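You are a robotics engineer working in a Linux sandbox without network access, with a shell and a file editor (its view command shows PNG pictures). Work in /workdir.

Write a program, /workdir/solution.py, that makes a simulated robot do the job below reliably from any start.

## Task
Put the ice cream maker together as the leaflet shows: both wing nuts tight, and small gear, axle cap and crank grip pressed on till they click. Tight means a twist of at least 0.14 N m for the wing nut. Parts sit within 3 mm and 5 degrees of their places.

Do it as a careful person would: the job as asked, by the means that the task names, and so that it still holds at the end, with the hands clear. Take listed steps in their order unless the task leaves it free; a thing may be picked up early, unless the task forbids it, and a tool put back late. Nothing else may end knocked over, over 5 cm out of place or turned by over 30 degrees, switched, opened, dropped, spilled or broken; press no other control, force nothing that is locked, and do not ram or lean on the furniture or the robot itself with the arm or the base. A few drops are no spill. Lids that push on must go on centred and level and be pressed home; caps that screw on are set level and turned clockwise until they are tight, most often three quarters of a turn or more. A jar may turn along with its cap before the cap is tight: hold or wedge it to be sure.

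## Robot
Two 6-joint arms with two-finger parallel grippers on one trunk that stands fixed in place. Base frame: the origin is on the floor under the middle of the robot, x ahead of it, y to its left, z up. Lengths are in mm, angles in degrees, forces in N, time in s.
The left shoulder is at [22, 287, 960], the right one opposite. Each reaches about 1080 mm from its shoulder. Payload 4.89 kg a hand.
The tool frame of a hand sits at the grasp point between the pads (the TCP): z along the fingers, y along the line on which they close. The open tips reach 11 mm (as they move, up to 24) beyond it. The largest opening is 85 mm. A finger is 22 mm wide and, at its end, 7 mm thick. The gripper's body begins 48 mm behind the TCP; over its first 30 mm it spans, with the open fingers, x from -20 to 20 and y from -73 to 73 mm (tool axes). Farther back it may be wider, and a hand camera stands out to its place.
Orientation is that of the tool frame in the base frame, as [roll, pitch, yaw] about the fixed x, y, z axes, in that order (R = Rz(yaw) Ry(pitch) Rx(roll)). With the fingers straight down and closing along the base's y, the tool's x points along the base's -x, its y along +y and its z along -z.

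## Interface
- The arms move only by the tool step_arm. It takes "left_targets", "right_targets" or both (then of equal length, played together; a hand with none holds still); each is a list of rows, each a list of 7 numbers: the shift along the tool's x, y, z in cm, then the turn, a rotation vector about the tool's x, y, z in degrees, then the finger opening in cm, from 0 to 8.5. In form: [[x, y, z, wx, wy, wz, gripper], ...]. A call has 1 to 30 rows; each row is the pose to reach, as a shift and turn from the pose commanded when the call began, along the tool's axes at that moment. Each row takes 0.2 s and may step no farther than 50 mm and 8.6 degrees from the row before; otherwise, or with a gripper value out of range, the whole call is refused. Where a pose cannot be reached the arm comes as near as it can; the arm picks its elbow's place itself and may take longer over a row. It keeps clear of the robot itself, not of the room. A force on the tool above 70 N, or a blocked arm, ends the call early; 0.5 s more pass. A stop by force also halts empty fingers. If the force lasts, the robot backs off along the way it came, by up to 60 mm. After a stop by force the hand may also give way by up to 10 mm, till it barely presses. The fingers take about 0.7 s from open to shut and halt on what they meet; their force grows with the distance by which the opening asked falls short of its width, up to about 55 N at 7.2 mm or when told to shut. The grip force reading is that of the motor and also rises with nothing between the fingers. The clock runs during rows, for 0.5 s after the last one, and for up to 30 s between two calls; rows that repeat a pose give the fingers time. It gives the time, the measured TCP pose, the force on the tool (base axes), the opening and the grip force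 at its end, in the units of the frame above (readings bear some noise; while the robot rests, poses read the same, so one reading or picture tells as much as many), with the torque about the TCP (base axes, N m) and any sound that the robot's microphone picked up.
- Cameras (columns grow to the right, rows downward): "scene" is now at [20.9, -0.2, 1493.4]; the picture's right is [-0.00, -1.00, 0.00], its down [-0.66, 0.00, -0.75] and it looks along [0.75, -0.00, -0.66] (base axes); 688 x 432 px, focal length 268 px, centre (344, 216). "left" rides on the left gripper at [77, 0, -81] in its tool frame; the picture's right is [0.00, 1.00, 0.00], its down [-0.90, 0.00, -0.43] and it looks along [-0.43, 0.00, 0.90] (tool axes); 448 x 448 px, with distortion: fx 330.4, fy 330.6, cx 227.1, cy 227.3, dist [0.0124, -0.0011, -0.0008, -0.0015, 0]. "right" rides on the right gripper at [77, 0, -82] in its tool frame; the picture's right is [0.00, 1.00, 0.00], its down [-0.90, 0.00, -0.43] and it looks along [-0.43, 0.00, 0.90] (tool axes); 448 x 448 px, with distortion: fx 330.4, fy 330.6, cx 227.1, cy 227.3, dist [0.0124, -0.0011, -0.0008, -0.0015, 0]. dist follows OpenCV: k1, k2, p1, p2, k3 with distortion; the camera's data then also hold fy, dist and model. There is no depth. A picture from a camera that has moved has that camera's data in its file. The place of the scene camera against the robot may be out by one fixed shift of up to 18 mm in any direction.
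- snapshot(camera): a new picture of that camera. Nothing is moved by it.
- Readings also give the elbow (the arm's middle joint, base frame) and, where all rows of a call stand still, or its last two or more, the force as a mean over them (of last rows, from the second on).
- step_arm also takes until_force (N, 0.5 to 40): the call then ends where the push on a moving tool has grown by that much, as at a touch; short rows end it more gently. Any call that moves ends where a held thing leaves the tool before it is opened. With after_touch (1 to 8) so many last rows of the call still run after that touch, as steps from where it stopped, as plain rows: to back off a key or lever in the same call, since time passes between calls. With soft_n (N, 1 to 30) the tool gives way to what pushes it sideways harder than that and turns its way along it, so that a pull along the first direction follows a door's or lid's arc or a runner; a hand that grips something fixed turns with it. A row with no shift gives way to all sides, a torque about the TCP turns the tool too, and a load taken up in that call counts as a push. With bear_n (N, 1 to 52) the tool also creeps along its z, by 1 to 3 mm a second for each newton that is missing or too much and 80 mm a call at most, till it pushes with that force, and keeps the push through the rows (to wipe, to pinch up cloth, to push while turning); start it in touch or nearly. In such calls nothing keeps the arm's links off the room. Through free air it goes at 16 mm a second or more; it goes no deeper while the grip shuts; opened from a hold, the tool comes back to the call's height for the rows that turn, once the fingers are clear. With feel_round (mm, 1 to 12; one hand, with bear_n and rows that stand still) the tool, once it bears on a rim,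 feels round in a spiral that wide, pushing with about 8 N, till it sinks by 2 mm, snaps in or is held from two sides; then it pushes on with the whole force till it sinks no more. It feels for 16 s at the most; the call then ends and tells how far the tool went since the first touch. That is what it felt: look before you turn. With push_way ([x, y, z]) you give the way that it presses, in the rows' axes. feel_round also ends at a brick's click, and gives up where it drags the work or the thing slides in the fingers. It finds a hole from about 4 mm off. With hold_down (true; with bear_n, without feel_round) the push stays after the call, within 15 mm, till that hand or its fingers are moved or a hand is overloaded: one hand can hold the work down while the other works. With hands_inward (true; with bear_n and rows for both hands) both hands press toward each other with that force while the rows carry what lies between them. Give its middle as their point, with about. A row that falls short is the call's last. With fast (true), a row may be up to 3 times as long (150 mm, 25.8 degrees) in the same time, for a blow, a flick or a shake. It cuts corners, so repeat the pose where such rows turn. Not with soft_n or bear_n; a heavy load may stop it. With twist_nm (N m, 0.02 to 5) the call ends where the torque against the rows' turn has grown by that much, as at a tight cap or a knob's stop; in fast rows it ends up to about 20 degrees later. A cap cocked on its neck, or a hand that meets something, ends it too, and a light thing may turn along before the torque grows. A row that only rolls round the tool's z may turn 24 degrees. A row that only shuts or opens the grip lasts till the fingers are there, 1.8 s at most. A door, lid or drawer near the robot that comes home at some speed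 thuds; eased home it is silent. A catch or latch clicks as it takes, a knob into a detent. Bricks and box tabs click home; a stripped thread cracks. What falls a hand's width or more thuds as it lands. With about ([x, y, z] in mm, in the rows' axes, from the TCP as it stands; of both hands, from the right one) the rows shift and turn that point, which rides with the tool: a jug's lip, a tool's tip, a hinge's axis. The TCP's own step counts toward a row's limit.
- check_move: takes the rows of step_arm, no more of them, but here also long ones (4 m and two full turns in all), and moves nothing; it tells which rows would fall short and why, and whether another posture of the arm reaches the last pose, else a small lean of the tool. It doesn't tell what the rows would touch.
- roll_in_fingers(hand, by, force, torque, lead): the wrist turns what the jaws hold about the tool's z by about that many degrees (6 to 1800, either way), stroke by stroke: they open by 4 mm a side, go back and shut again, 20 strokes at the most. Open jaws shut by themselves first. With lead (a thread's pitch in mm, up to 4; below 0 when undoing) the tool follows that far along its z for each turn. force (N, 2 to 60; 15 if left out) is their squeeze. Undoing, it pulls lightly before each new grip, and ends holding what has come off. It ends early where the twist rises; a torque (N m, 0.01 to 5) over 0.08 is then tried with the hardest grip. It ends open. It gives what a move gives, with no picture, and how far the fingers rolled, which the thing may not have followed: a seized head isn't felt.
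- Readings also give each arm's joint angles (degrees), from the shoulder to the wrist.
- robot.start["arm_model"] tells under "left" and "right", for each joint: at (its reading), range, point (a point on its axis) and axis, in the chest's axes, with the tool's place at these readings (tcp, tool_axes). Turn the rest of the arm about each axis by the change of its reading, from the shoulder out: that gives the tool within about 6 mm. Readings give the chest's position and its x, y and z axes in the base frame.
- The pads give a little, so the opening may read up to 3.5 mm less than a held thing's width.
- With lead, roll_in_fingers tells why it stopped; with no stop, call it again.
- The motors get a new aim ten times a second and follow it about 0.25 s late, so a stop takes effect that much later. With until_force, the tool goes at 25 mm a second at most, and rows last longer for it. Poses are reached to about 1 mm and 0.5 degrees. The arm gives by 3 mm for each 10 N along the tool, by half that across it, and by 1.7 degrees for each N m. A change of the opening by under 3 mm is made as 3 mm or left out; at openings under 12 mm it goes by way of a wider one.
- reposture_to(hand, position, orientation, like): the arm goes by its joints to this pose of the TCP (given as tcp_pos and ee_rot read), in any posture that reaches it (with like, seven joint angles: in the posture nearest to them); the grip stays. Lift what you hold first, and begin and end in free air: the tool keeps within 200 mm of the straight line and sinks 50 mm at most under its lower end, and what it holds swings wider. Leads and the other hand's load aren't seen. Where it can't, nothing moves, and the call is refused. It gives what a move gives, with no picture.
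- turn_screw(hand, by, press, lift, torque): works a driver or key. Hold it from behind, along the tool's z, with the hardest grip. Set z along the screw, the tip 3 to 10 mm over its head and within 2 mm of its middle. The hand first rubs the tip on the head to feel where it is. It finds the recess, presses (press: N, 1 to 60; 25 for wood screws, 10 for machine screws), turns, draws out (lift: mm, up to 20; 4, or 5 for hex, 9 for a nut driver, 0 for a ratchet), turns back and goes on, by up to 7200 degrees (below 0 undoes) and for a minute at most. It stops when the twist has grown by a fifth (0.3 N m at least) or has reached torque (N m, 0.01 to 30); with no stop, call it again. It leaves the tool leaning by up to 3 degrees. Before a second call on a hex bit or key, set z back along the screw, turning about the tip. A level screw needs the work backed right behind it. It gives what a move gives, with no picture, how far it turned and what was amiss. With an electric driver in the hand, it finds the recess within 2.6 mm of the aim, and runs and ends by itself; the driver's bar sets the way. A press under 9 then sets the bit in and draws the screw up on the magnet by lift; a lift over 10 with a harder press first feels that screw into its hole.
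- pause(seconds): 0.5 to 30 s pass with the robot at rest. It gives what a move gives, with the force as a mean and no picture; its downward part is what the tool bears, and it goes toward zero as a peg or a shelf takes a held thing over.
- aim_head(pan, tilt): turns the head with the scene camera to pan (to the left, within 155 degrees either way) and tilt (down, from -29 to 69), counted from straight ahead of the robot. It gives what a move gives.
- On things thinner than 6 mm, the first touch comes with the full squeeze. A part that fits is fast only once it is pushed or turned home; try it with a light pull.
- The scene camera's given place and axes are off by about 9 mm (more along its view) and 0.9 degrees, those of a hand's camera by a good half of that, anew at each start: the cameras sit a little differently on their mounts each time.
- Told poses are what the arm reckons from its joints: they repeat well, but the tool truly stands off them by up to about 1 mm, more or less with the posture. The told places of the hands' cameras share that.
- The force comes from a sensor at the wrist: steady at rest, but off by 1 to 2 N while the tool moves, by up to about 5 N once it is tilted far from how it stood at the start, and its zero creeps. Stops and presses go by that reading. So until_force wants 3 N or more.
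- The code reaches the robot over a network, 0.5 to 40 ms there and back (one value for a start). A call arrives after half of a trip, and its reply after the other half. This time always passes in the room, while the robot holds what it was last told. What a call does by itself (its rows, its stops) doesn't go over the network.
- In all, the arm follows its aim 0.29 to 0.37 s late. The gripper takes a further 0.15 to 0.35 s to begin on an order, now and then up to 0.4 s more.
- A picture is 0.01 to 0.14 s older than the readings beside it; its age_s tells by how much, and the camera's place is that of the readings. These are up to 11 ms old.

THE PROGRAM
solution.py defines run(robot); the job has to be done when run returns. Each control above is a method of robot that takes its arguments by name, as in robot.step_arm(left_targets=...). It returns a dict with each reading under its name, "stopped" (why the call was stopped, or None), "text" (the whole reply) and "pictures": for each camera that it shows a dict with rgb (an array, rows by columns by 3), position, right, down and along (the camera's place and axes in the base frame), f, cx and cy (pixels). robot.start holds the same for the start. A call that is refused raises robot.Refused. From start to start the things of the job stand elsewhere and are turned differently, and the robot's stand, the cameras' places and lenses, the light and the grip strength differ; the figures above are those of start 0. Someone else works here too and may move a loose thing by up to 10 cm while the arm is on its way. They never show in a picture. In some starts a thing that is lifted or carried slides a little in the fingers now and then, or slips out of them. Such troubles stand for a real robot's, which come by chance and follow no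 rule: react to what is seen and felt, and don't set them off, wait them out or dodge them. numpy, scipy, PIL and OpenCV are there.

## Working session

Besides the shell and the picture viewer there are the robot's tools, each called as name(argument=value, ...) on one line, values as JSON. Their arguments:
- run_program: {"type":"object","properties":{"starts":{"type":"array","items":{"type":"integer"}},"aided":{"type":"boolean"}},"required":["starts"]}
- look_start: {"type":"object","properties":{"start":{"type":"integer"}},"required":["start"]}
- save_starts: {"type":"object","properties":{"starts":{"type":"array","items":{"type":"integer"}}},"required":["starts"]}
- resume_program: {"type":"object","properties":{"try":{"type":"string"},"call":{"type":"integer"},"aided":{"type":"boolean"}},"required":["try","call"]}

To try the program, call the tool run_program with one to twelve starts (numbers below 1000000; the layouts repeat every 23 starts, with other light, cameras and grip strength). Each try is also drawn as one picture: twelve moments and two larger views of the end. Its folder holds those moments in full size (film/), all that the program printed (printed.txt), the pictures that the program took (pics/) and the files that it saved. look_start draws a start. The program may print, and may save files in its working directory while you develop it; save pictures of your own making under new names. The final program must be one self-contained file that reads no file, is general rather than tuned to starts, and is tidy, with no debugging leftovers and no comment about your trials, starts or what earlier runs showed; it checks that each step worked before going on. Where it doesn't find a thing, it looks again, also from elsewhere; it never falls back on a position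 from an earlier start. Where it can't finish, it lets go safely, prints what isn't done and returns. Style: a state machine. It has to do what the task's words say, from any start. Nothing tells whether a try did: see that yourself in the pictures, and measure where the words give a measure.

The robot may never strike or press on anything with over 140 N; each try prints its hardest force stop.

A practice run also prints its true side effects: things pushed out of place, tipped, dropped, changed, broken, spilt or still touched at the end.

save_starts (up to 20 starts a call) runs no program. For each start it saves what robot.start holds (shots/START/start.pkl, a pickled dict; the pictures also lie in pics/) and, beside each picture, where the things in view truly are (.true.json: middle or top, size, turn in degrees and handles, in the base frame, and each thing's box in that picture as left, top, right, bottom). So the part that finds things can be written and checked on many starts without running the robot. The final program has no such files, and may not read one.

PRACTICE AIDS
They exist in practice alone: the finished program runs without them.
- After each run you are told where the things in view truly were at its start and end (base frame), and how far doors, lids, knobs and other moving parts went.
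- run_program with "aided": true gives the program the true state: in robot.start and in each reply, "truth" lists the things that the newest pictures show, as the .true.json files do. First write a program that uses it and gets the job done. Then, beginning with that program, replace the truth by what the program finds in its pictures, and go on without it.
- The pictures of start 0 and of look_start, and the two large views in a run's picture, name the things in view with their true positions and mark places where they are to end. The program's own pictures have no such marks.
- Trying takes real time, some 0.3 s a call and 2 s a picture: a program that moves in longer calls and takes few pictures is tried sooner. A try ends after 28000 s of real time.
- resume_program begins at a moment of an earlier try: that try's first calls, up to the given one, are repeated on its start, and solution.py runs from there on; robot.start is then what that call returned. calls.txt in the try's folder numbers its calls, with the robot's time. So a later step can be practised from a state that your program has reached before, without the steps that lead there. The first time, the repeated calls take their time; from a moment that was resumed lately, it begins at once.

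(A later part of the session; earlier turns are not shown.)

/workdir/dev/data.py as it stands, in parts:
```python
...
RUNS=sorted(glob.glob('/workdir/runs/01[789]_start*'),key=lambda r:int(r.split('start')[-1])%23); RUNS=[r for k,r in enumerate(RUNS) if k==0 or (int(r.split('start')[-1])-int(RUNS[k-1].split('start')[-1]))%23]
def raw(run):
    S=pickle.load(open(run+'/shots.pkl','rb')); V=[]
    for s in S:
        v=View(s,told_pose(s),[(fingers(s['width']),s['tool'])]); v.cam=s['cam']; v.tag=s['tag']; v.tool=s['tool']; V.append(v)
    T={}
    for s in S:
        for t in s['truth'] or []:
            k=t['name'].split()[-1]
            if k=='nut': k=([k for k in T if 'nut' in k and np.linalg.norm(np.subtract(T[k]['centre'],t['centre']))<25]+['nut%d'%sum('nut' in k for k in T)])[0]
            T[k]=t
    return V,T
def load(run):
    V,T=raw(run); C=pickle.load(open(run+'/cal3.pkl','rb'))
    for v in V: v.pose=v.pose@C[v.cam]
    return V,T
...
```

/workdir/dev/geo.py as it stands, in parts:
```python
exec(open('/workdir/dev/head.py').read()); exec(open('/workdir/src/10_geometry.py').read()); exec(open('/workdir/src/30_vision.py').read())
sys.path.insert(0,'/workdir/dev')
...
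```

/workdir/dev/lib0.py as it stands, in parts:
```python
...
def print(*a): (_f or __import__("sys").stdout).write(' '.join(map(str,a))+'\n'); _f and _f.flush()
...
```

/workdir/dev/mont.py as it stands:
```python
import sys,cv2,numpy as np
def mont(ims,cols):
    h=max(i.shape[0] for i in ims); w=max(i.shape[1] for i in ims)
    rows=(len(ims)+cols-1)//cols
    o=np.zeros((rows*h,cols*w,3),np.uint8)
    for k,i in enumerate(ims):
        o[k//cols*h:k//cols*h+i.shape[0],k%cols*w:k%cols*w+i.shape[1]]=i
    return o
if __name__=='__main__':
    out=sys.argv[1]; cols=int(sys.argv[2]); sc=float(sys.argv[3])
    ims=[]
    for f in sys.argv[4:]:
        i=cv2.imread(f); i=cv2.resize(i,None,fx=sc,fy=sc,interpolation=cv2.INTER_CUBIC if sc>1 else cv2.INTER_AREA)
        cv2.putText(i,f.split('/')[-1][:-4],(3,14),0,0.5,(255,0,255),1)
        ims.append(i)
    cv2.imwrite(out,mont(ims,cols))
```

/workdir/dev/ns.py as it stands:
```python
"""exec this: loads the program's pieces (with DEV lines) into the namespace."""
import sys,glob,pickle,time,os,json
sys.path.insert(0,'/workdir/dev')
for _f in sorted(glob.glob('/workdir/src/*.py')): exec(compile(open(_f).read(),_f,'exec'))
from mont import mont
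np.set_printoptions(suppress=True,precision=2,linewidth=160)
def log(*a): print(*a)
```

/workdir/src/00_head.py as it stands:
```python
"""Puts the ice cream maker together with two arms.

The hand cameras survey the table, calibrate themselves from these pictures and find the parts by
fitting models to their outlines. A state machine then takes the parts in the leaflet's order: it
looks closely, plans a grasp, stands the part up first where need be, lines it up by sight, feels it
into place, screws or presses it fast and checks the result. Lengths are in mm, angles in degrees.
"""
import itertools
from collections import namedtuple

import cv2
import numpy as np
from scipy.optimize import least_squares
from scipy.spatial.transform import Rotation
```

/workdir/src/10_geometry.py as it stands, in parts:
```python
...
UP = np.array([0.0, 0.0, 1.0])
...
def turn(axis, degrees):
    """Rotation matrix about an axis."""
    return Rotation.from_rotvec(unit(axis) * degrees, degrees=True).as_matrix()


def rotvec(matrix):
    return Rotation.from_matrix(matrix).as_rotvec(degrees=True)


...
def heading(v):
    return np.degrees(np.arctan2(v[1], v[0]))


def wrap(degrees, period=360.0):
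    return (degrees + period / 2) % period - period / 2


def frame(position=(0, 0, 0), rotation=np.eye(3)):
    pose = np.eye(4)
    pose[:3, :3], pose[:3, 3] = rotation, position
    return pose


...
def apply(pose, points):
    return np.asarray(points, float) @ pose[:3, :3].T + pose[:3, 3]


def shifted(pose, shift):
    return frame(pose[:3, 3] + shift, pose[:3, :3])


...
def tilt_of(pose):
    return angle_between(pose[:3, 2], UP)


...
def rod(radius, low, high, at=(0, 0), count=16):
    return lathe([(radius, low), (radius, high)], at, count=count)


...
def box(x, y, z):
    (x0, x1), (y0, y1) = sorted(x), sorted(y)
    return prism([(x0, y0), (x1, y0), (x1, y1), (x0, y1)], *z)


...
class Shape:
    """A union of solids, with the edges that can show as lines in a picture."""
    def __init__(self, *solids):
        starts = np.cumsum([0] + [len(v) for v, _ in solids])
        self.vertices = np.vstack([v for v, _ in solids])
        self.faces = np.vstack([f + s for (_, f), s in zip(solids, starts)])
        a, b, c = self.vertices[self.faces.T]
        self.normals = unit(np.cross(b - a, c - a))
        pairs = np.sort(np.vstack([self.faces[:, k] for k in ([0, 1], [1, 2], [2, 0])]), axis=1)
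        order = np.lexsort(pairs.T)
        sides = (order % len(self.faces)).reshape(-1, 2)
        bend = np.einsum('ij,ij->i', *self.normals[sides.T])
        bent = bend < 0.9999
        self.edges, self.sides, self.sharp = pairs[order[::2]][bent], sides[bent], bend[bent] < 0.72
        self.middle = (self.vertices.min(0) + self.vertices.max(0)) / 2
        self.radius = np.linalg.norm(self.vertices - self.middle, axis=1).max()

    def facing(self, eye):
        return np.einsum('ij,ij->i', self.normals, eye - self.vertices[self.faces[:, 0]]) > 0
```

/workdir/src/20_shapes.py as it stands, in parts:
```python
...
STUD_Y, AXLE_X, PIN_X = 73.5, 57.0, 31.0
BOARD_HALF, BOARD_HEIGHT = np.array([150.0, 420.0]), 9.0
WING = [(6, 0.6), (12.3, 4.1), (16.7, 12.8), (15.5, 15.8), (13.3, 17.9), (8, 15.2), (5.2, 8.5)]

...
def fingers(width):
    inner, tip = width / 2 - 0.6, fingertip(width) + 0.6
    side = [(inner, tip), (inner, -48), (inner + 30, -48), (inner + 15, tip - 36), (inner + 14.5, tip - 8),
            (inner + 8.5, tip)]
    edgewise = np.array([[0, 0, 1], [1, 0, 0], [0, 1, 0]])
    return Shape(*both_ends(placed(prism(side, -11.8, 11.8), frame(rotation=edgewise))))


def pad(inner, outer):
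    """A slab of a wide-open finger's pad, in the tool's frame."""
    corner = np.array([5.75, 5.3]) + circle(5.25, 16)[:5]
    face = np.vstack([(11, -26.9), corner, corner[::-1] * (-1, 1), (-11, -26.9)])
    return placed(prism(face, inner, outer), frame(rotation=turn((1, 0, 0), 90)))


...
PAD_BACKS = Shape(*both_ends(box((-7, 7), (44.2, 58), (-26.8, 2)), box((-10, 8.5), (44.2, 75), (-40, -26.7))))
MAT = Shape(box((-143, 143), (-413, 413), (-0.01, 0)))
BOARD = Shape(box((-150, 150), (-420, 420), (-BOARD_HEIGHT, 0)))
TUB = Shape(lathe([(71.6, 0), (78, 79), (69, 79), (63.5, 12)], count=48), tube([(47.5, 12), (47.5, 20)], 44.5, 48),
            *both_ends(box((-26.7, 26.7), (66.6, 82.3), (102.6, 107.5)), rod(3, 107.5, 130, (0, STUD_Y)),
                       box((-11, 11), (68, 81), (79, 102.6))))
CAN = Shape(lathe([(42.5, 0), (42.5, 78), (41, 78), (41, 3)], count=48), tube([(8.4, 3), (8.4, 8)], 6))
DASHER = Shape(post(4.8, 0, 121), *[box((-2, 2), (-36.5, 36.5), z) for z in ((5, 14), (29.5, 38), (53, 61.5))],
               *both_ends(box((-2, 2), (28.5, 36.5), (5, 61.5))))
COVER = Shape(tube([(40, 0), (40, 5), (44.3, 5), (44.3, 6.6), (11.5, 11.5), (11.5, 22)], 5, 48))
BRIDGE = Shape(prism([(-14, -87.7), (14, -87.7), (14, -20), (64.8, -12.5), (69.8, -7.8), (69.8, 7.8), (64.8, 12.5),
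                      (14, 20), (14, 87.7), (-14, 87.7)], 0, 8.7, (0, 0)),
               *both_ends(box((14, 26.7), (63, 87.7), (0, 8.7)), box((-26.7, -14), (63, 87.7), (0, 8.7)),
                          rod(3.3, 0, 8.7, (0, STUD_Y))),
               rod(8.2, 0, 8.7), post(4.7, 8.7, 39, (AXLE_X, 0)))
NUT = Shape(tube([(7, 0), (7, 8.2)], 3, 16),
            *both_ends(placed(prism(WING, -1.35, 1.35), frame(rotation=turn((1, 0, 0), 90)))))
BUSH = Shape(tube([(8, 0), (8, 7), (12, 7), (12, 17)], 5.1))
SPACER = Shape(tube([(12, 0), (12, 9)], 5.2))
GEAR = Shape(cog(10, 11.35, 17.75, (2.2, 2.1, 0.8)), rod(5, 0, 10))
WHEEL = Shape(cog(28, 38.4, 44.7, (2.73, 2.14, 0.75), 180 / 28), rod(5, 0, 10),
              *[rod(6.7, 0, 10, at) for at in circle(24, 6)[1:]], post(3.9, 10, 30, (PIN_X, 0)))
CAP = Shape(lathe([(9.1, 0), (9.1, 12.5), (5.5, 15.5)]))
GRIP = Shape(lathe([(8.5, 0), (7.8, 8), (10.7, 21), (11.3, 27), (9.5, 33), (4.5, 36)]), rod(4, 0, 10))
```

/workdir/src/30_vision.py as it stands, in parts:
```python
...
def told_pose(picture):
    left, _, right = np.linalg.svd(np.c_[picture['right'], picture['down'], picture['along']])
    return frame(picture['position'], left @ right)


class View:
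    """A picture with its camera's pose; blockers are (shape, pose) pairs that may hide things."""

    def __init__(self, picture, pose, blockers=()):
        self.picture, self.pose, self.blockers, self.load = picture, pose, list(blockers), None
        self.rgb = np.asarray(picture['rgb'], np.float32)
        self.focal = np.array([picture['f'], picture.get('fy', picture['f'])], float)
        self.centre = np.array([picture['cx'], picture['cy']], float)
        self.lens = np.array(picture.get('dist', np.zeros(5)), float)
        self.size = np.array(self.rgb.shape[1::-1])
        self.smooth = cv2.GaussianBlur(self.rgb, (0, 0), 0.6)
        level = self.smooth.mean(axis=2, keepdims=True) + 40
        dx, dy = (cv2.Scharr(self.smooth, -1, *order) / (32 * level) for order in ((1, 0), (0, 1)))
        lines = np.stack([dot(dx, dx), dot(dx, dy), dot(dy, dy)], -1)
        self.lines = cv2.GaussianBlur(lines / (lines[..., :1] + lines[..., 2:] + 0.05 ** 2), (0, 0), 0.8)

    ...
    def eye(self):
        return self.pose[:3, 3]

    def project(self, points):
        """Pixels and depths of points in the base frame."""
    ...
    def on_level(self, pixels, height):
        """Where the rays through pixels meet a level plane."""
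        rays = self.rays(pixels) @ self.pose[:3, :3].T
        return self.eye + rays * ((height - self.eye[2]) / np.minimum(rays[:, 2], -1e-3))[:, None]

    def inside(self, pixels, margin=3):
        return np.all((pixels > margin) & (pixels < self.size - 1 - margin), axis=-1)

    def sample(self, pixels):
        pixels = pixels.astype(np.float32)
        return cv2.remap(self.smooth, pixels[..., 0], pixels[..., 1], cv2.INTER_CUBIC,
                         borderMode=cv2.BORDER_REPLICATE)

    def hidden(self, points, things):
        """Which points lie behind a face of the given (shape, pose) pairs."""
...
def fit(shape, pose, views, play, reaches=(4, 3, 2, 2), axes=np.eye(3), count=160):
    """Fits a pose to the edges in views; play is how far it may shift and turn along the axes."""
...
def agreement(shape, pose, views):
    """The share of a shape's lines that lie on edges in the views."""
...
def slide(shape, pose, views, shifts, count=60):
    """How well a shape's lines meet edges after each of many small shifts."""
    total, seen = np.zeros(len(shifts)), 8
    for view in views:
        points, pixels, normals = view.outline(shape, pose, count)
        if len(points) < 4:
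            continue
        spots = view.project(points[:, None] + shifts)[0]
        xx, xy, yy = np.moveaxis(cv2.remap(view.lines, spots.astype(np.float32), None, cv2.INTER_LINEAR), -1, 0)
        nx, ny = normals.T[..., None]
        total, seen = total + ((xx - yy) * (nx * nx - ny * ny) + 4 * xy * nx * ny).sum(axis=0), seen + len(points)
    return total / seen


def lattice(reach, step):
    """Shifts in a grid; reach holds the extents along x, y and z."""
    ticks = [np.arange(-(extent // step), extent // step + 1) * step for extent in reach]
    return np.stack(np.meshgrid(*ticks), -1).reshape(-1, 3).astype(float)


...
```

View /workdir/dev/m.png

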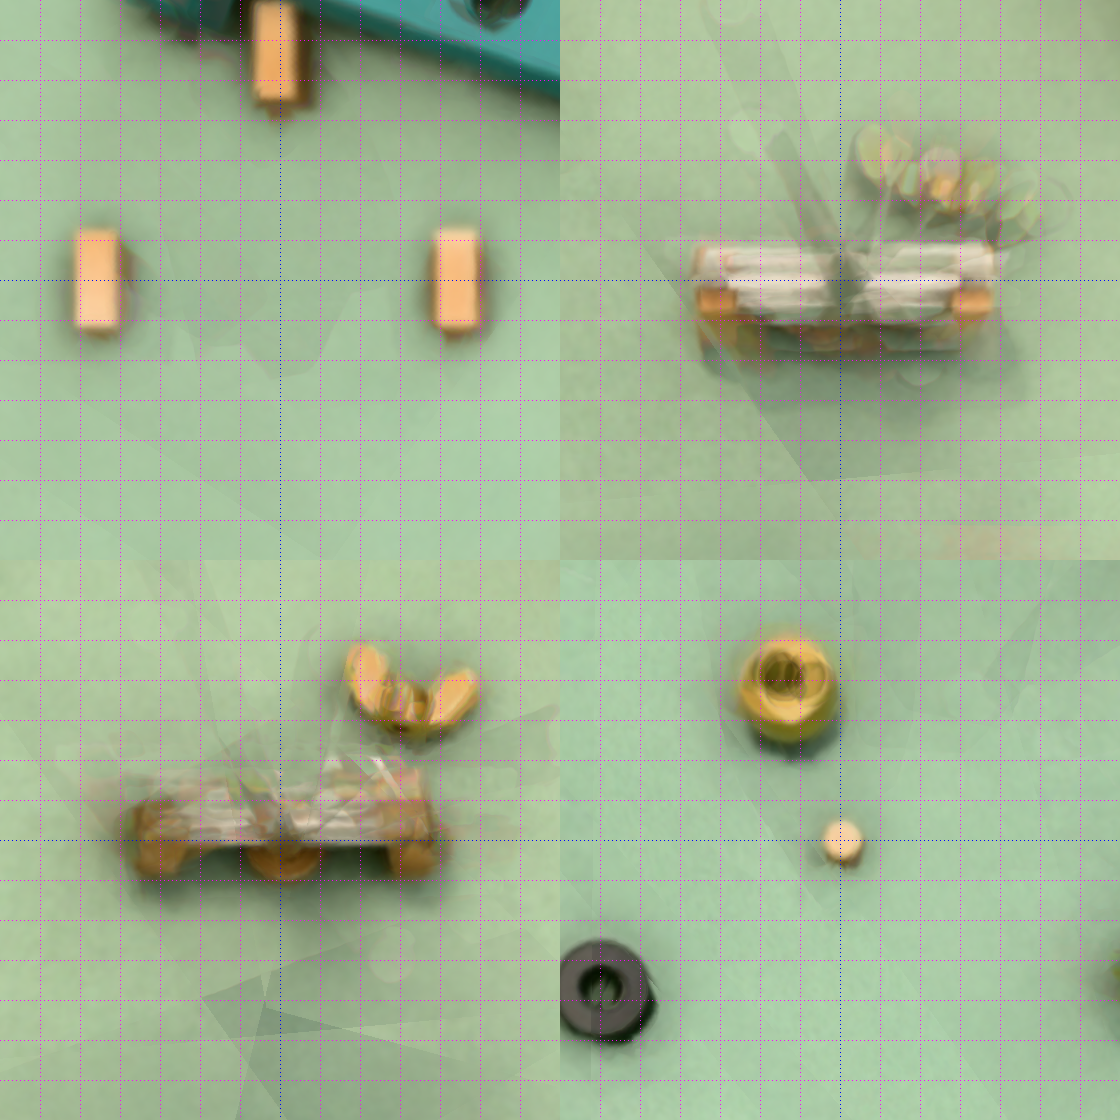

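```bash
cd /workdir && python3 - <<'E'
s=open('src/10_geometry.py').read()
s=s.replace('''        self.radius = np.linalg.norm(self.vertices - self.middle, axis=1).max()

''','''        self.radius = np.linalg.norm(self.vertices - self.middle, axis=1).max()

    def skin(self, count=None):
        """Points spread over the surface, by default one to each square millimetre."""
        a, b, c = self.vertices[self.faces.T]
        area = np.cumsum(np.linalg.norm(np.cross(b - a, c - a), axis=1) / 2)
        k = np.arange(count or int(area[-1])) + 0.5
        face = np.searchsorted(area, k * area[-1] / len(k))
        out, across = np.sqrt(k * 0.7548777 % 1)[:, None], (k * 0.5698403 % 1)[:, None]
        return a[face] + out * (b - a)[face] + out * across * (c - b)[face]

''')
open('src/10_geometry.py','w').write(s)
s=open('src/20_shapes.py').read()
s=s.replace('''MAT = Shape(box((-143, 143), (-413, 413), (-0.01, 0)))
BOARD = Shape(box((-150, 150), (-420, 420), (-BOARD_HEIGHT, 0)))
''','''MAT = Shape(box((-142, 142), (-412, 412), (-0.01, 0)))
BOARD = Shape(box((-150, 150), (-420, 420), (-BOARD_HEIGHT, 0)))
HOLDERS = Shape(*[box((x - 12, x + 12), (y - 5.2, y + 5.2), (0, 8)) for x, y in ((50, -185), (50, -275), (107, -230))],
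                *[box((-65 + a, -65 + 3.4 * a), (y - 5, y + 5), (0, 40)) for a in (-2.5, 2.5) for y in (138, 202)],
                rod(9, 0, 4, (-65, 170)), rod(4.8, 0, 9, (-30, 280)))
''')
open('src/20_shapes.py','w').write(s)
E
cat > /tmp/a.py <<'E'
exec(open('/workdir/dev/ns.py').read()); exec(open('/workdir/dev/data.py').read())
SH=dict(can=CAN,cover=COVER,bridge=BRIDGE,bush=BUSH,spacer=SPACER,wheel=WHEEL,gear=GEAR,cap=CAP,grip=GRIP,tub=TUB,dasher=DASHER)
D={}
def tint(v,board):
    px,_=v.project(apply(board,lattice((135,400,0),15))); px=px[v.inside(px)]
    c=np.log(np.maximum(v.sample(px[None])[0],0)+8); g=c[:,1]-c[:,0]
    green=(g>np.percentile(g,85)-0.12)&(g<np.percentile(g,85)+0.06)
    L=np.log(v.smooth+8)-np.median(c[green],0)
    return np.stack([L[...,0]-L[...,1],L[...,2]-L[...,1],L[...,1]],-1),green.sum()
for r in RUNS:
    V,T=load(r); tub=np.array(T['tub']['centre']); board=frame((tub[0]-50,tub[1],759))
    if r in RUNS[::4]:
        for h in('left','right'):
            p=fit(MAT,shifted(board,(15,10,0)),[v for v in V if v.cam==h and v.tag=='survey'],(30,30,2,.2,.2,2),(24,16,10,6,4,2,2),count=200)
            print(h,(p[:3,3]-board[:3,3]),rotvec(p[:3,:3]))
    for v in V:
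        L,n=tint(v,board)
        def add(k,P):
            px,_=v.project(P); ok=v.inside(px); ok[ok]=~v.hidden(P[ok],v.blockers+([(TUB,frame((*tub[:2],759)))] if k!='tub' else [])+([(CAN,frame(np.subtract(T['can']['centre'],(0,0,39))))] if k!='can' else []))
            i=np.round(px[ok]).astype(int); D.setdefault(k,[]).append(L[i[:,1],i[:,0]])
        add('mat',apply(board,lattice((135,400,0),22))); add('wood',np.vstack([apply(board,lattice((20,400,0),20)+(x,0,-9)) for x in(185,-173)]))
        for k,t in T.items():
            c=np.array(t['centre'],float)
            if k in('cover','spacer','gear','cap','bush','wheel') and t['tilt']==0:
                sh=SH[k]; P=sh.skin(60)-sh.middle; add(k,c+P*(.85 if k!='wheel' else .8))
            if k=='grip': add(k,c+lattice((6,6,0),2))
            if k=='can': add(k,c+(0,0,39)+lattice((27,27,0),6))
            if k=='dasher': add(k,c+(0,0,-61+57)+lattice((0,30,2),2))
            if k=='tub': add(k,c+(0,0,14)+lattice((45,45,0),10))
            if k=='bridge' and t['tilt']==0: add(k,apply(frame(c+(0,0,-11),turn(UP,t['yaw']+90)),lattice((8,70,0),4)+(-21.5,0,0)))
            if 'nut' in k and t['tilt']==90: add('nut',c+lattice((7,7,0),2))
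D={k:np.vstack(v) for k,v in D.items()}; pickle.dump(D,open('/tmp/col.pkl','wb'))
import matplotlib; matplotlib.use('Agg'); import matplotlib.pyplot as plt
fig,ax=plt.subplots(4,7,figsize=(21,12))
for i,(k,d) in enumerate(D.items()):
    a=ax[i//7*2,i%7]; a.hist2d(d[:,0],d[:,1],80,[[-.8,1.4],[-1.6,.5]],norm=matplotlib.colors.LogNorm()); a.set_title(k); a.grid()
    a=ax[i//7*2+1,i%7]; a.hist2d(d[:,2],d[:,1],80,[[-2.2,.8],[-1.6,.5]],norm=matplotlib.colors.LogNorm()); a.grid()
plt.tight_layout(); plt.savefig('/workdir/dev/m.png',dpi=80)
E
python3 /tmp/a.py
```

```text
left [0.43 5.83 0.24] [-1.23 -0.19  0.1 ]
right [-7.9  -4.28 -3.82] [ 0.75 -0.21  0.09]
left [ 0.19  6.77 -0.13] [-0.04  0.12 -0.06]
right [-0.08 -8.42 -0.22] [0.01 0.26 0.03]
left [-0.12  7.7   0.33] [-0.01  0.25 -0.1 ]
right [ 0.14 -7.99  0.18] [ 0.02  0.01 -0.05]
left [1.68 9.46 0.49] [-0.04 -0.13  0.11]
right [-1.11 -6.53 -0.86] [0.07 0.16 0.13]
left [-7.39  4.85 -2.94] [-0.74  0.01  0.05]
right [-7.54 -4.23 -5.21] [0.54 0.02 0.07]
left [-0.43  7.86 -1.4 ] [0.07 0.31 0.01]
right [-0.61 -7.15  0.58] [ 0.12 -0.07 -0.11]Traceback (most recent call last):
  File "/tmp/a.py", line 33, in <module>
    import matplotlib; matplotlib.use('Agg'); import matplotlib.pyplot as plt
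    ^^^^^^^^^^^^^^^^^
ModuleNotFoundError: No module named 'matplotlib'
```

```bash
cd /workdir && cat >> dev/data.py <<'E'
def ortho(V,c,half,z,res=0.25):
    g=np.arange(-half,half,res); X,Y=np.meshgrid(c[0]-g,c[1]-g,indexing='ij'); P=np.stack([X,Y,X*0+z],-1); A=[]
    for v in V:
        px,_=v.project(P); a=v.sample(px); a[~v.inside(px)]=np.nan
        if np.isfinite(a).mean()>.5: A.append(a)
    im=np.nan_to_num(np.nanmedian(A,0)).clip(0,255).astype(np.uint8)[...,::-1].copy()
    for k in range(-half//10*10,half,10):
        i=int((half-k)/res)
        if 0<=i<len(im): im[i,::4]=(255,0,255) if k else (255,0,0); im[::4,i]=(255,0,255) if k else (255,0,0)
    return im
E
cat > /tmp/a.py <<'E'
exec(open('/workdir/dev/ns.py').read()); exec(open('/workdir/dev/data.py').read())
V,T=load(RUNS[4]); t=np.array(T['tub']['centre'])-(50,0,0)
ims=[ortho([v for v in V if v.cam==h],t+(x,y,0),30,759,0.2) for h,y in(('left',410),('right',-410)) for x in(140,-140)]
D=pickle.load(open('/tmp/col.pkl','rb')); H=[]
for k,d in D.items():
    a=np.histogram2d(-d[:,1],d[:,0],84,[[-.5,1.6],[-.7,1.4]])[0]; b=np.histogram2d(-d[:,1],d[:,2],84,[[-.5,1.6],[-2.2,.8]])[0]
    im=np.vstack([np.log1p(x*60/x.max())/np.log(61)*255 for x in(a,b)]).astype(np.uint8); im=cv2.applyColorMap(cv2.resize(im,None,fx=2,fy=2,interpolation=cv2.INTER_NEAREST),cv2.COLORMAP_INFERNO)
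    for w in(0,.5,1): im[int((w+.5)*80),::3]=255; im[168+int((w+.5)*80),::3]=255
    for u in(0,.5,1): im[:168:3,int((u+.7)*80)]=255
    for l in(0,-1): im[168::3,int((l+2.2)*56)]=255
    cv2.putText(im,k,(3,12),0,.5,(255,255,255)); H.append(im)
m=mont(H,7); o=np.hstack(ims); cv2.imwrite('/workdir/dev/m.png',np.vstack([np.pad(m,((0,0),(0,o.shape[1]-m.shape[1]),(0,0))),o]))
E
python3 /tmp/a.py 2>&1 | grep -v -i warn
```

```text
(no output)
```

View /workdir/dev/m.png

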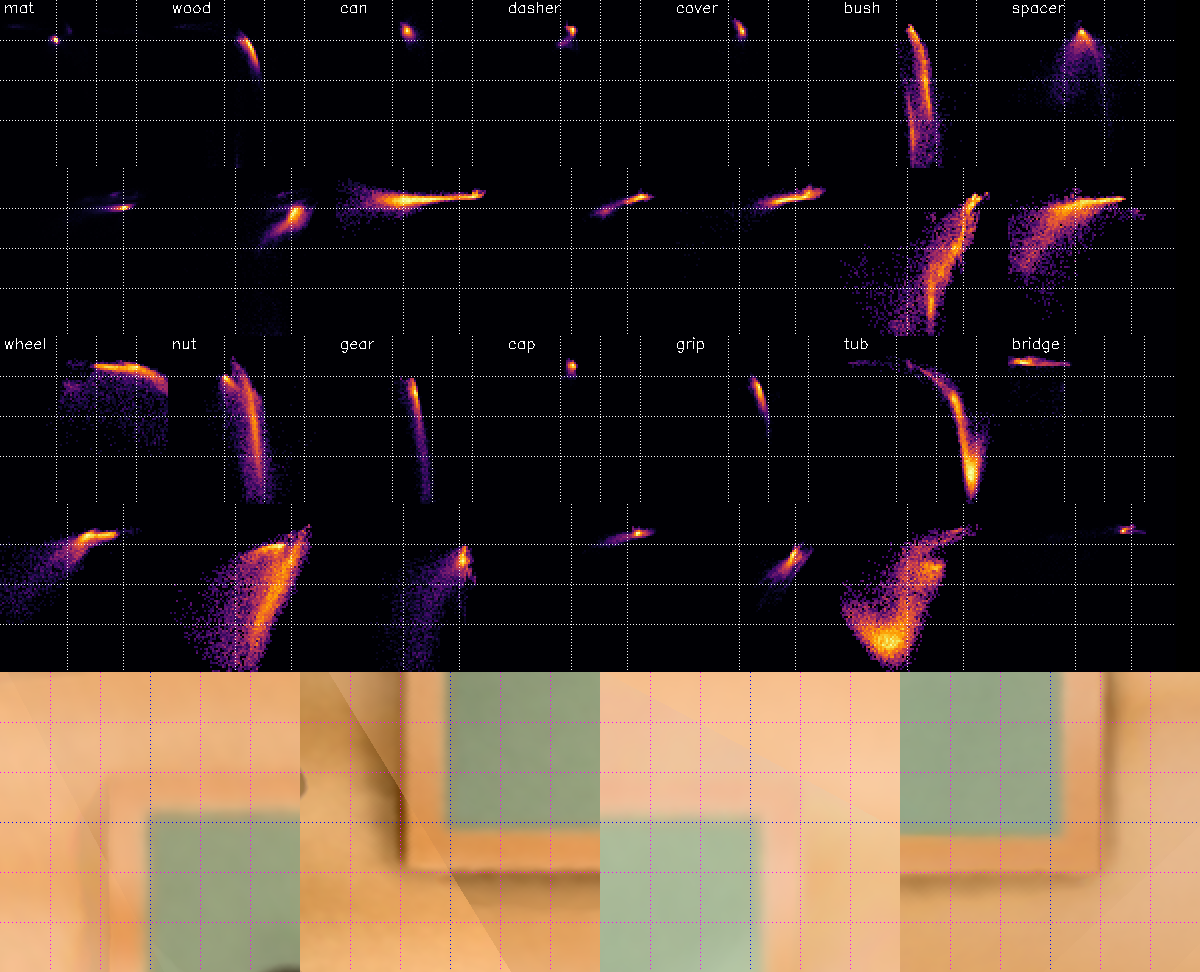

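```bash
cd /workdir && python3 - <<'E'
s=open('src/20_shapes.py').read()
s=s.replace('''MAT = Shape(box((-142, 142), (-412, 412), (-0.01, 0)))
BOARD = Shape(box((-150, 150), (-420, 420), (-BOARD_HEIGHT, 0)))
''','''BOARD = Shape(box((-150, 150), (-420, 420), (-BOARD_HEIGHT, -0.05)), box((-142, 142), (-412, 412), (-0.05, 0)))
''')
s=s.replace("BOARD_HALF, BOARD_HEIGHT = np.array([150.0, 420.0]), 9.0\n","BOARD_HEIGHT, DASHER_STAND, TUB_STAND = 9.0, (-65, 170, 0), (50, 0, 0)\n")
open('src/20_shapes.py','w').write(s)
s=open('src/30_vision.py').read()
s=s.replace("self.eye) @ self.pose[:3, :3].T\n\n\n\n","self.eye) @ self.pose[:3, :3].T\n\n\n").replace("@ self.pose[:3, :3].T\n\n\n\ndef nudged","@ self.pose[:3, :3].T\n\n\ndef nudged")
s=s.replace('''    def sample(self, pixels):
        pixels = pixels.astype(np.float32)
        return cv2.remap(self.smooth, pixels[..., 0], pixels[..., 1], cv2.INTER_CUBIC,
                         borderMode=cv2.BORDER_REPLICATE)
''','''    def sample(self, pixels):
        return cv2.remap(self.smooth, pixels.astype(np.float32), None, cv2.INTER_CUBIC,
                         borderMode=cv2.BORDER_REPLICATE)
''')
s=s.replace('''class View:''','''def look_up(image, pixels):
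    return cv2.remap(image, pixels.astype(np.float32), None, cv2.INTER_LINEAR)


class View:''')
s=s.replace('''        spots = view.project(points[:, None] + shifts)[0]
        xx, xy, yy = np.moveaxis(cv2.remap(view.lines, spots.astype(np.float32), None, cv2.INTER_LINEAR), -1, 0)
''','''        xx, xy, yy = np.moveaxis(look_up(view.lines, view.project(points[:, None] + shifts)[0]), -1, 0)
''')
s=s.replace('''    def __init__(self, picture, pose, blockers=()):
        self.picture, self.pose, self.blockers, self.load = picture, pose, list(blockers), None
''','''    def __init__(self, picture, pose, tool=None, hand=()):
        self.picture, self.pose, self.tool, self.hand, self.blockers = picture, pose, tool, list(hand), list(hand)
''')
open('src/30_vision.py','w').write(s)
s=open('dev/data.py').read()
s=s.replace("View(s,told_pose(s),[(fingers(s['width']),s['tool'])])","View(s,told_pose(s),s['tool'],[(fingers(s['width']),s['tool'])])")
open('dev/data.py','w').write(s)
E
cat > src/25_parts.py <<'E'
# ---------------------------------------------------------------- the kinds of parts

# Colours as logarithms against the mat's: middle and spread of red - green, blue - green and green.
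COLOURS = {
    'mat': ((0.0, 0.0, -0.1), (0.04, 0.04, 0.3)),
    'white': ((0.16, 0.11, 0.05), (0.04, 0.05, 0.28)),
    'dark': ((0.22, 0.04, -1.0), (0.07, 0.09, 0.4)),
    'wood': ((0.34, -0.1, 0.05), (0.05, 0.09, 0.13)),
    'tan': ((0.41, -0.26, -0.15), (0.04, 0.1, 0.17)),
    'yellow': ((0.28, -0.26, 0.08), (0.04, 0.13, 0.12)),
    'brass': ((0.33, -0.75, -0.35), (0.1, 0.28, 0.3)),
    'orange': ((0.9, -0.9, -1.1), (0.12, 0.4, 0.45)),
    'red': ((0.95, 0.08, -0.55), (0.3, 0.1, 0.5)),
    'teal': ((-0.45, 0.16, -0.1), (0.2, 0.06, 0.3)),
}

# A kind looks the same after a turn by period about its axis (0: after any turn).
# Its rests are the ways in which it can lie, as turns from standing.
Kind = namedtuple('Kind', 'name shape colours period rests')
STANDING, UPSIDE_DOWN = np.eye(3), turn((1, 0, 0), 180)


def lying(tilt, roll=0):
    return turn((1, 0, 0), tilt) @ turn(UP, roll)


KINDS = {kind.name: kind for kind in [
    Kind('tub', TUB, ['orange'], 180, [STANDING]),
    Kind('can', CAN, ['white', 'dark'], 0, [STANDING]),
    Kind('dasher', DASHER, ['white'], 180, [STANDING]),
    Kind('cover', COVER, ['white'], 0, [STANDING]),
    Kind('bridge', BRIDGE, ['teal'], 360, [STANDING]),
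    Kind('wheel', WHEEL, ['red'], 360, [STANDING]),
    Kind('gear', GEAR, ['yellow', 'brass'], 36, [STANDING]),
    Kind('bush', BUSH, ['yellow', 'brass'], 0, [STANDING, UPSIDE_DOWN, lying(70), lying(90)]),
    Kind('spacer', SPACER, ['dark'], 0, [STANDING, lying(90)]),
    Kind('cap', CAP, ['white'], 0, [STANDING, lying(90)]),
    Kind('grip', GRIP, ['wood', 'tan'], 0, [STANDING, lying(86)]),
    Kind('nut', NUT, ['yellow', 'brass'], 180, [STANDING, lying(90, 21), lying(90, -21), lying(121), lying(150)]),
]}
E
cat > src/50_finding.py <<'E'
# ---------------------------------------------------------------- finding things

BOARD_TOP, CELL = 759.0, 2.0


class Thing:
    """A part with what is known of its place."""

    def __init__(self, kind):
        self.kind, self.shape, self.pose, self.placed = kind, kind.shape, None, False
        self.skin = kind.shape.skin()

    @property
    def middle(self):
        return apply(self.pose, self.shape.middle)


class Relief:
    """The heights of the table and of what stands on it, on a grid about the board."""

    def __init__(self, board):
        self.corner = board[:2, 3] - (400, 700)
        self.heights = np.full((int(800 / CELL), int(1400 / CELL)), board[2, 3] - BOARD_HEIGHT, np.float32)
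        self.add(apply(board, lattice((149, 419, 0), 1)))

    def cells(self, points):
        cells = np.rint((np.asarray(points)[..., :2] - self.corner) / CELL).astype(int)
        return tuple(np.moveaxis(np.clip(cells, 0, np.array(self.heights.shape) - 1), -1, 0))

    def add(self, points):
        np.maximum.at(self.heights, self.cells(points), points[:, 2])

    def under(self, points):
        return self.heights[self.cells(points)]

    def with_points(self, clouds):
        other = copy.deepcopy(self)
        for points in clouds:
            other.add(points)
        return other


def spot_board(view):
    """Roughly where the board's middle lies in a head picture, and how much of the mat shows there."""
    x, y = np.meshgrid(np.arange(400, 1250, 10.0), np.arange(-800, 800, 10.0), indexing='ij')
    ground = np.stack([x, y, np.full(x.shape, BOARD_TOP)], -1)
    colours = np.maximum(view.sample(view.project(ground)[0]), 0) + 10
    red, green, blue = np.moveaxis(np.log(colours / (view.rgb.mean((0, 1)) + 10)), -1, 0)
    mat = ((green - red > 0.05) & (green - blue < 0.2)).astype(np.float32)
    inner, outer = (cv2.boxFilter(mat, -1, size, normalize=False) for size in ((83, 29), (91, 37)))
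    best = np.unravel_index(np.argmax(2 * inner - outer), mat.shape)
    return ground[best], inner[best] / (83 * 29)


def sort_colours(view, board):
    """For each known colour, how likely each pixel has it; the mat in the picture sets the balance."""
    logs = np.log(view.smooth + 8)
    pixels = view.project(apply(board, lattice((130, 400, 0), 10)))[0]
    samples = look_up(logs, pixels[None])[0, view.inside(pixels)]
    green = samples[:, 1] - samples[:, 0] - abs(samples[:, 1] - samples[:, 2] - 0.15) / 2
    if len(samples) > 30:
        samples = samples[(green > np.percentile(green, 80) - 0.1) & (green < np.percentile(green, 80) + 0.05)]
        logs = logs - np.median(samples, axis=0)
    else:
        logs = logs - np.median(logs, axis=(0, 1)) + COLOURS['wood'][0] @ np.array([[1, 0, 0], [0, 0, 1], [1, 1, 1]])
    tones = (logs @ np.array([[1, 0, 0], [-1, -1, 1], [0, 1, 0]])).astype(np.float32)
    odds = {name: (1 + np.sum(((tones - np.float32(middle)) / np.float32(spread)) ** 2, axis=-1) / 5) ** -4
            / np.float32(np.prod(spread)) for name, (middle, spread) in COLOURS.items()}
    total = sum(odds.values()) + 0.2
    return {name: (255 * chance / total).astype(np.uint8) for name, chance in odds.items()}


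def likeness(view, kind):
    return sum(view.colours[name].astype(np.float32) for name in kind.colours) / 255


def in_sight(view, points):
    seen = view.inside(view.project(points)[0])
    seen[seen] = ~view.hidden(points[seen], view.blockers)
    return seen


def cover(kind, pose, views, shifts):
    """How much of a part would show its colours after each of many small shifts."""
    points = apply(pose, kind.shape.middle + 0.88 * (kind.shape.skin(36) - kind.shape.middle))
    total, seen = np.zeros(len(shifts)), 10
    for view in views:
        shown = points[in_sight(view, points)]
        if len(shown):
            pixels = view.project(shown[:, None] + shifts)[0]
            total = total + sum(look_up(view.colours[name], pixels).sum(axis=0) for name in kind.colours) / 255
            seen += len(shown)
    return total / seen


def hints(kind, views, ground, relief, centre, reach, count):
    """The spots within reach of a centre that look most like a kind of part."""
    rows, columns = (np.arange(-extent, extent, CELL) for extent in reach)
    grid = np.stack([*np.meshgrid(rows + centre[0], columns + centre[1], indexing='ij'), np.zeros((len(rows), len(columns)))], -1)
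    vertices = kind.shape.vertices
    broad = np.hypot(*vertices[:, :2].T) > 0.9 * np.hypot(*vertices[:, :2].T).max()
    size = min(kind.shape.radius, 45) / CELL
    grid[..., 2] = cv2.blur(ground.under(grid), (5, 5)) + (vertices[broad, 2].max() if size > 15 else 8)
    colour, corners, seen = np.zeros((3, *grid.shape[:2]), np.float32)
    for view in views:
        pixels, depth = view.project(grid)
        coarse = in_sight(view, grid[::4, ::4].reshape(-1, 3)).reshape(grid[::4, ::4].shape[:2])
        sight = np.kron(coarse, np.ones((4, 4)))[:len(rows), :len(columns)] * view.inside(pixels)
        xx, xy, yy = np.moveaxis(cv2.GaussianBlur(view.lines, (0, 0), 6), -1, 0)
        corners += sight * look_up(np.sqrt(abs(xx + yy - np.hypot(xx - yy, 2 * xy))), pixels)
        colour += sight * look_up(likeness(view, kind), pixels)
        seen += sight
    colour, corners = colour / (seen + 0.3), corners / (seen + 0.3)
    score = cv2.GaussianBlur(colour, (0, 0), 0.35 * size) * cv2.GaussianBlur(corners, (0, 0), 0.3 * size)
    score[relief.under(grid) > ground.under(grid) + 1] = 0
    spots = []
    for _ in range(count):
        best = np.unravel_index(np.argmax(score), score.shape)
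        if spots and score[best] < 0.25 * first:
            break
        first = score[best] if not spots else first
        spots.append(grid[best])
        score[np.linalg.norm(grid - grid[best], axis=-1) < 1.1 * kind.shape.radius] = 0
    return spots


def orientations(kind):
    """The rests of a kind of part, each under all headings that look different."""
    step = np.clip(150 / kind.shape.radius, 4, 15)
    for rest in kind.rests:
        period = kind.period if abs(rest[2, 2]) > 0.99 else 360
        yaws = np.linspace(0, period, int(period / step) + 1, endpoint=False)
        yield from (turn(UP, yaw) @ rest for yaw in yaws)


def resting(shape, rotation, spot, level):
    """The pose of a turned shape with its middle over a spot and its lowest point on a level."""
    middle = rotation @ shape.middle
    return frame((spot[0] - middle[0], spot[1] - middle[1], level - (shape.vertices @ rotation[2]).min()), rotation)


def facing_views(views, spot, count):
    """The nearest views that show a spot."""
    shown = [view for view in views if in_sight(view, spot + lattice((8, 8, 0), 8)).mean() > 0.4]
    return sorted(shown, key=lambda view: np.linalg.norm(view.eye - spot))[:count]


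def merit(kind, pose, views):
    return agreement(kind.shape, pose, views) + 0.4 * cover(kind, pose, views, np.zeros((1, 3)))[0]


def settle_on(kind, pose, views, ground, reaches=(4, 3, 2, 2)):
    """Fits a lying part's pose to the edges; on even ground it keeps to its rest."""
    heights = ground.under(apply(pose, kind.shape.skin(300) * 1.1))
    if np.ptp(heights) > 1:
        return fit(kind.shape, pose, views, (6, 6, 4, *[500 / kind.shape.radius] * 3), reaches)
    tip = 0.2 if abs(pose[2, 2]) > 0.99 else 4
    return fit(kind.shape, pose, views, (6, 6, 0.2, tip, tip, 10), reaches)


def match(kind, spot, views, ground):
    """The best pose of a kind of part near a spot, and its merit."""
    shape = kind.shape
    heights = ground.under(spot + lattice((shape.radius, shape.radius, 0), CELL) * 0.8)
    low, high = heights.min(), min(heights.max(), heights.min() + 17)
    reach = np.clip(0.4 * shape.radius, 6, 30)
    shifts = np.vstack([lattice((reach, reach, 0), max(reach / 9, 1.5)) + UP * rise
                        for rise in np.linspace(0, high - low, int((high - low) / 4) + 1)])
    guesses = []
    for rotation in orientations(kind):
        pose = resting(shape, rotation, spot, low)
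        scores = slide(shape, pose, views, shifts) + 0.5 * cover(kind, pose, views, shifts)
        guesses.append((scores.max(), shifted(pose, shifts[np.argmax(scores)])))
    guesses.sort(key=lambda guess: -guess[0])
    wide = (8, 6, 4) if shape.radius > 60 else ()
    poses = [settle_on(kind, pose, views, ground, (*wide, 4, 3, 2, 2)) for _, pose in guesses[:5]]
    return max(((merit(kind, pose, views), pose) for pose in poses), key=lambda found: found[0])


def find_board(views, rough):
    shifts = lattice((60, 45, 0), 2)
    scores = np.concatenate([slide(BOARD, rough, views, some, 80) for some in np.array_split(shifts, 4)])
    return fit(BOARD, shifted(rough, shifts[np.argmax(scores)]), views, (5, 5, 0.3, 0.02, 0.02, 2), (4, 3, 2, 2), count=300)
E
sed -i 's/^import itertools/import copy\nimport itertools/' src/00_head.py
cat > dev/t_find.py <<'E'
exec(open('/workdir/dev/ns.py').read()); exec(open('/workdir/dev/data.py').read())
cv2.setNumThreads(1)
for i in map(int,sys.argv[1:]):
    V,T=load(RUNS[i]); V=[v for v in V if v.tag=='survey']; tub=np.array(T['tub']['centre']); t0=time.time()
    true=np.array([tub[0]-50,tub[1],759]); board=find_board(V,frame(true+(25,-12,0)))
    print(i,'board',board[:3,3]-true,rotvec(board[:3,:3]),round(time.time()-t0,1))
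    for v in V: v.colours=sort_colours(v,board); v.blockers=v.hand+[(HOLDERS,board)]
    ground=Relief(board); ground.add(apply(board,HOLDERS.skin())); relief=ground.with_points([])
    for name in list(KINDS)+['nut']:
        kind=KINDS[name]; t0=time.time()
        spots=hints(kind,V,ground,relief,board[:3,3],(230,480),4 if kind.shape.radius<30 else 2)
        if name=='dasher': spots=[apply(board,DASHER_STAND)+UP*55]
        R=[]
        for s in spots:
            vs=facing_views(V,s,4)
            if vs: R.append(match(kind,s,vs,ground))
        m,pose=max(R,key=lambda r:r[0]); c=apply(pose,kind.shape.middle)
        t=min((t for k,t in T.items() if k.startswith(name) and (name!='can' or k=='can')),key=lambda t:np.linalg.norm(c-t['centre']))
        e=c-t['centre']; bad=np.linalg.norm(e)>2.5 or abs(tilt_of(pose)-t['tilt'])>6
        print('  ','BAD' if bad else '   ',name,e.round(1),'tilt',round(tilt_of(pose)),t['tilt'],'yaw',round(wrap(heading(pose[:3,0])-t['yaw'],kind.period or 1)),[float(round(r[0],2)) for r in R],round(time.time()-t0,1))
        for v in V: v.blockers.append((kind.shape,pose))
        relief.add(apply(pose,kind.shape.skin()))
E
OMP_NUM_THREADS=1 python3 dev/t_find.py 0 > /tmp/o0 2>&1 & OMP_NUM_THREADS=1 python3 dev/t_find.py 13 > /tmp/o1 2>&1; wait; cat /tmp/o0 /tmp/o1
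```

```text
0 board [ 0.36  0.48 -0.08] [0.   0.   0.04] 0.1
       tub [ 0.9 -0.1  0.1] tilt 0 0 yaw -90 [0.77, 0.16] 1.5
       can [-0.7  0.4 -0.1] tilt 0 0 yaw 0 [0.69, 0.27] 0.3
       dasher [ 0.3 -0.2 -0.7] tilt 0 0 yaw -90 [0.75] 1.9
       cover [0.5 0.  0.4] tilt 1 0 yaw 0 [1.03, 0.38] 0.3
   BAD bridge [ 0.1  1.4 -2.3] tilt 10 14 yaw 91 [0.66] 3.0
       wheel [0.  0.8 0.2] tilt 0 0 yaw 90 [0.83, 0.32] 2.2
       gear [0.6 1.1 0.1] tilt 0 0 yaw 18 [0.79, 0.4, 0.34, 0.29] 0.9
       bush [0.1 0.2 0.5] tilt 0 0 yaw 0 [0.59, 0.91, 0.47, 0.53] 2.4
       spacer [0.1 0.2 1.2] tilt 1 0 yaw 0 [0.89, 0.9, 0.89, 0.38] 1.8
       cap [ 0.5  0.9 -0.1] tilt 0 0 yaw 0 [0.98, 0.53, 0.35, 0.43] 1.1
   BAD grip [223.4 484.  -13.2] tilt 81 85 yaw 0 [0.57, 0.51, 0.46, 0.41] 2.6
       nut [ 0.8 -0.1 -1.7] tilt 90 90 yaw 2 [0.81, 0.71, 0.55, 0.43] 4.9
   BAD nut [ 2.6 -1.2 -1.3] tilt 121 90 yaw -3 [0.71, 0.55, 0.59, 0.43] 4.9
13 board [-0.11 -0.06 -0.41] [ 0.02  0.01 -0.14] 0.1
       tub [ 0.4 -0.8 -0.5] tilt 0 0 yaw 90 [0.75, 0.15] 1.8
       can [ 0.1  0.7 -0.9] tilt 1 0 yaw 0 [0.63, 0.27] 0.3
       dasher [ 0.6  0.2 -0.1] tilt 0 0 yaw -90 [0.73] 1.9
       cover [0.4 0.4 1.3] tilt 1 0 yaw 0 [1.02, 0.3] 0.4
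       bridge [-0.3  0.3 -0.4] tilt 3 3 yaw 90 [0.9] 2.3
       wheel [-0.5 -0.5 -0.4] tilt 0 0 yaw 90 [0.86, 0.29] 2.5
       gear [-1.  -0.1 -1.4] tilt 30 31 yaw -15 [0.77, 0.34, 0.27, 0.28] 0.9
       bush [0.6 0.2 0.2] tilt 0 0 yaw 0 [0.55, 0.48, 0.85, 0.53] 2.8
       spacer [ 0.8  0.1 -0.4] tilt 6 0 yaw 0 [0.73, 0.72, 0.42, 0.38] 1.2
       cap [-0.7 -0.1 -0.6] tilt 0 0 yaw 0 [1.06, 0.35, 0.65, 0.48] 1.2
   BAD grip [251.5 238.   -5.3] tilt 82 86 yaw 0 [0.55, 0.57, 0.55, 0.51] 3.0
       nut [ 0.8  1.  -0.1] tilt 90 90 yaw 0 [0.81, 0.83, 0.57, 0.49] 5.9
       nut [ 0.8  0.1 -0.2] tilt 95 90 yaw 2 [0.81, 0.57, 0.77, 0.49] 5.8
```

```bash
cd /workdir && python3 - <<'E'
s=open('src/50_finding.py').read()
s=s.replace('''    score = cv2.GaussianBlur(colour, (0, 0), 0.35 * size) * cv2.GaussianBlur(corners, (0, 0), 0.3 * size)
''','''    inner, outer = (cv2.GaussianBlur(colour, (0, 0), share * size) for share in (0.35, 1.0))
    score = (inner - 0.7 * outer) * cv2.GaussianBlur(corners, (0, 0), 0.3 * size)
    globals().setdefault('MAPS', {})[kind.name] = (colour, corners, score.copy())  #DEV
''')
open('src/50_finding.py','w').write(s)
E
cat >> dev/t_find.py <<'E'
if len(sys.argv)==2:
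    cv2.imwrite('/workdir/dev/m.png',np.vstack([np.hstack([(a[::-1,::-1]/m*255).clip(0,255).astype(np.uint8) for a,m in zip(MAPS[k],(1,.6,.25))]) for k in('gear','bush','spacer','cap','grip','nut')]))
E
OMP_NUM_THREADS=1 python3 dev/t_find.py 0 | grep -e grip -e nut
```

```text
       grip [ 0.7  0.4 -0.1] tilt 85 85 yaw 0 [0.95, 0.57, 0.95, 0.53] 2.6
       nut [ 0.8 -0.1 -1.7] tilt 90 90 yaw 2 [0.81, 0.72, 0.55, 0.61] 6.2
   BAD nut [ 3.  -0.7 -1.3] tilt 121 90 yaw 0 [0.72, 0.55, 0.59, 0.61] 6.4
```

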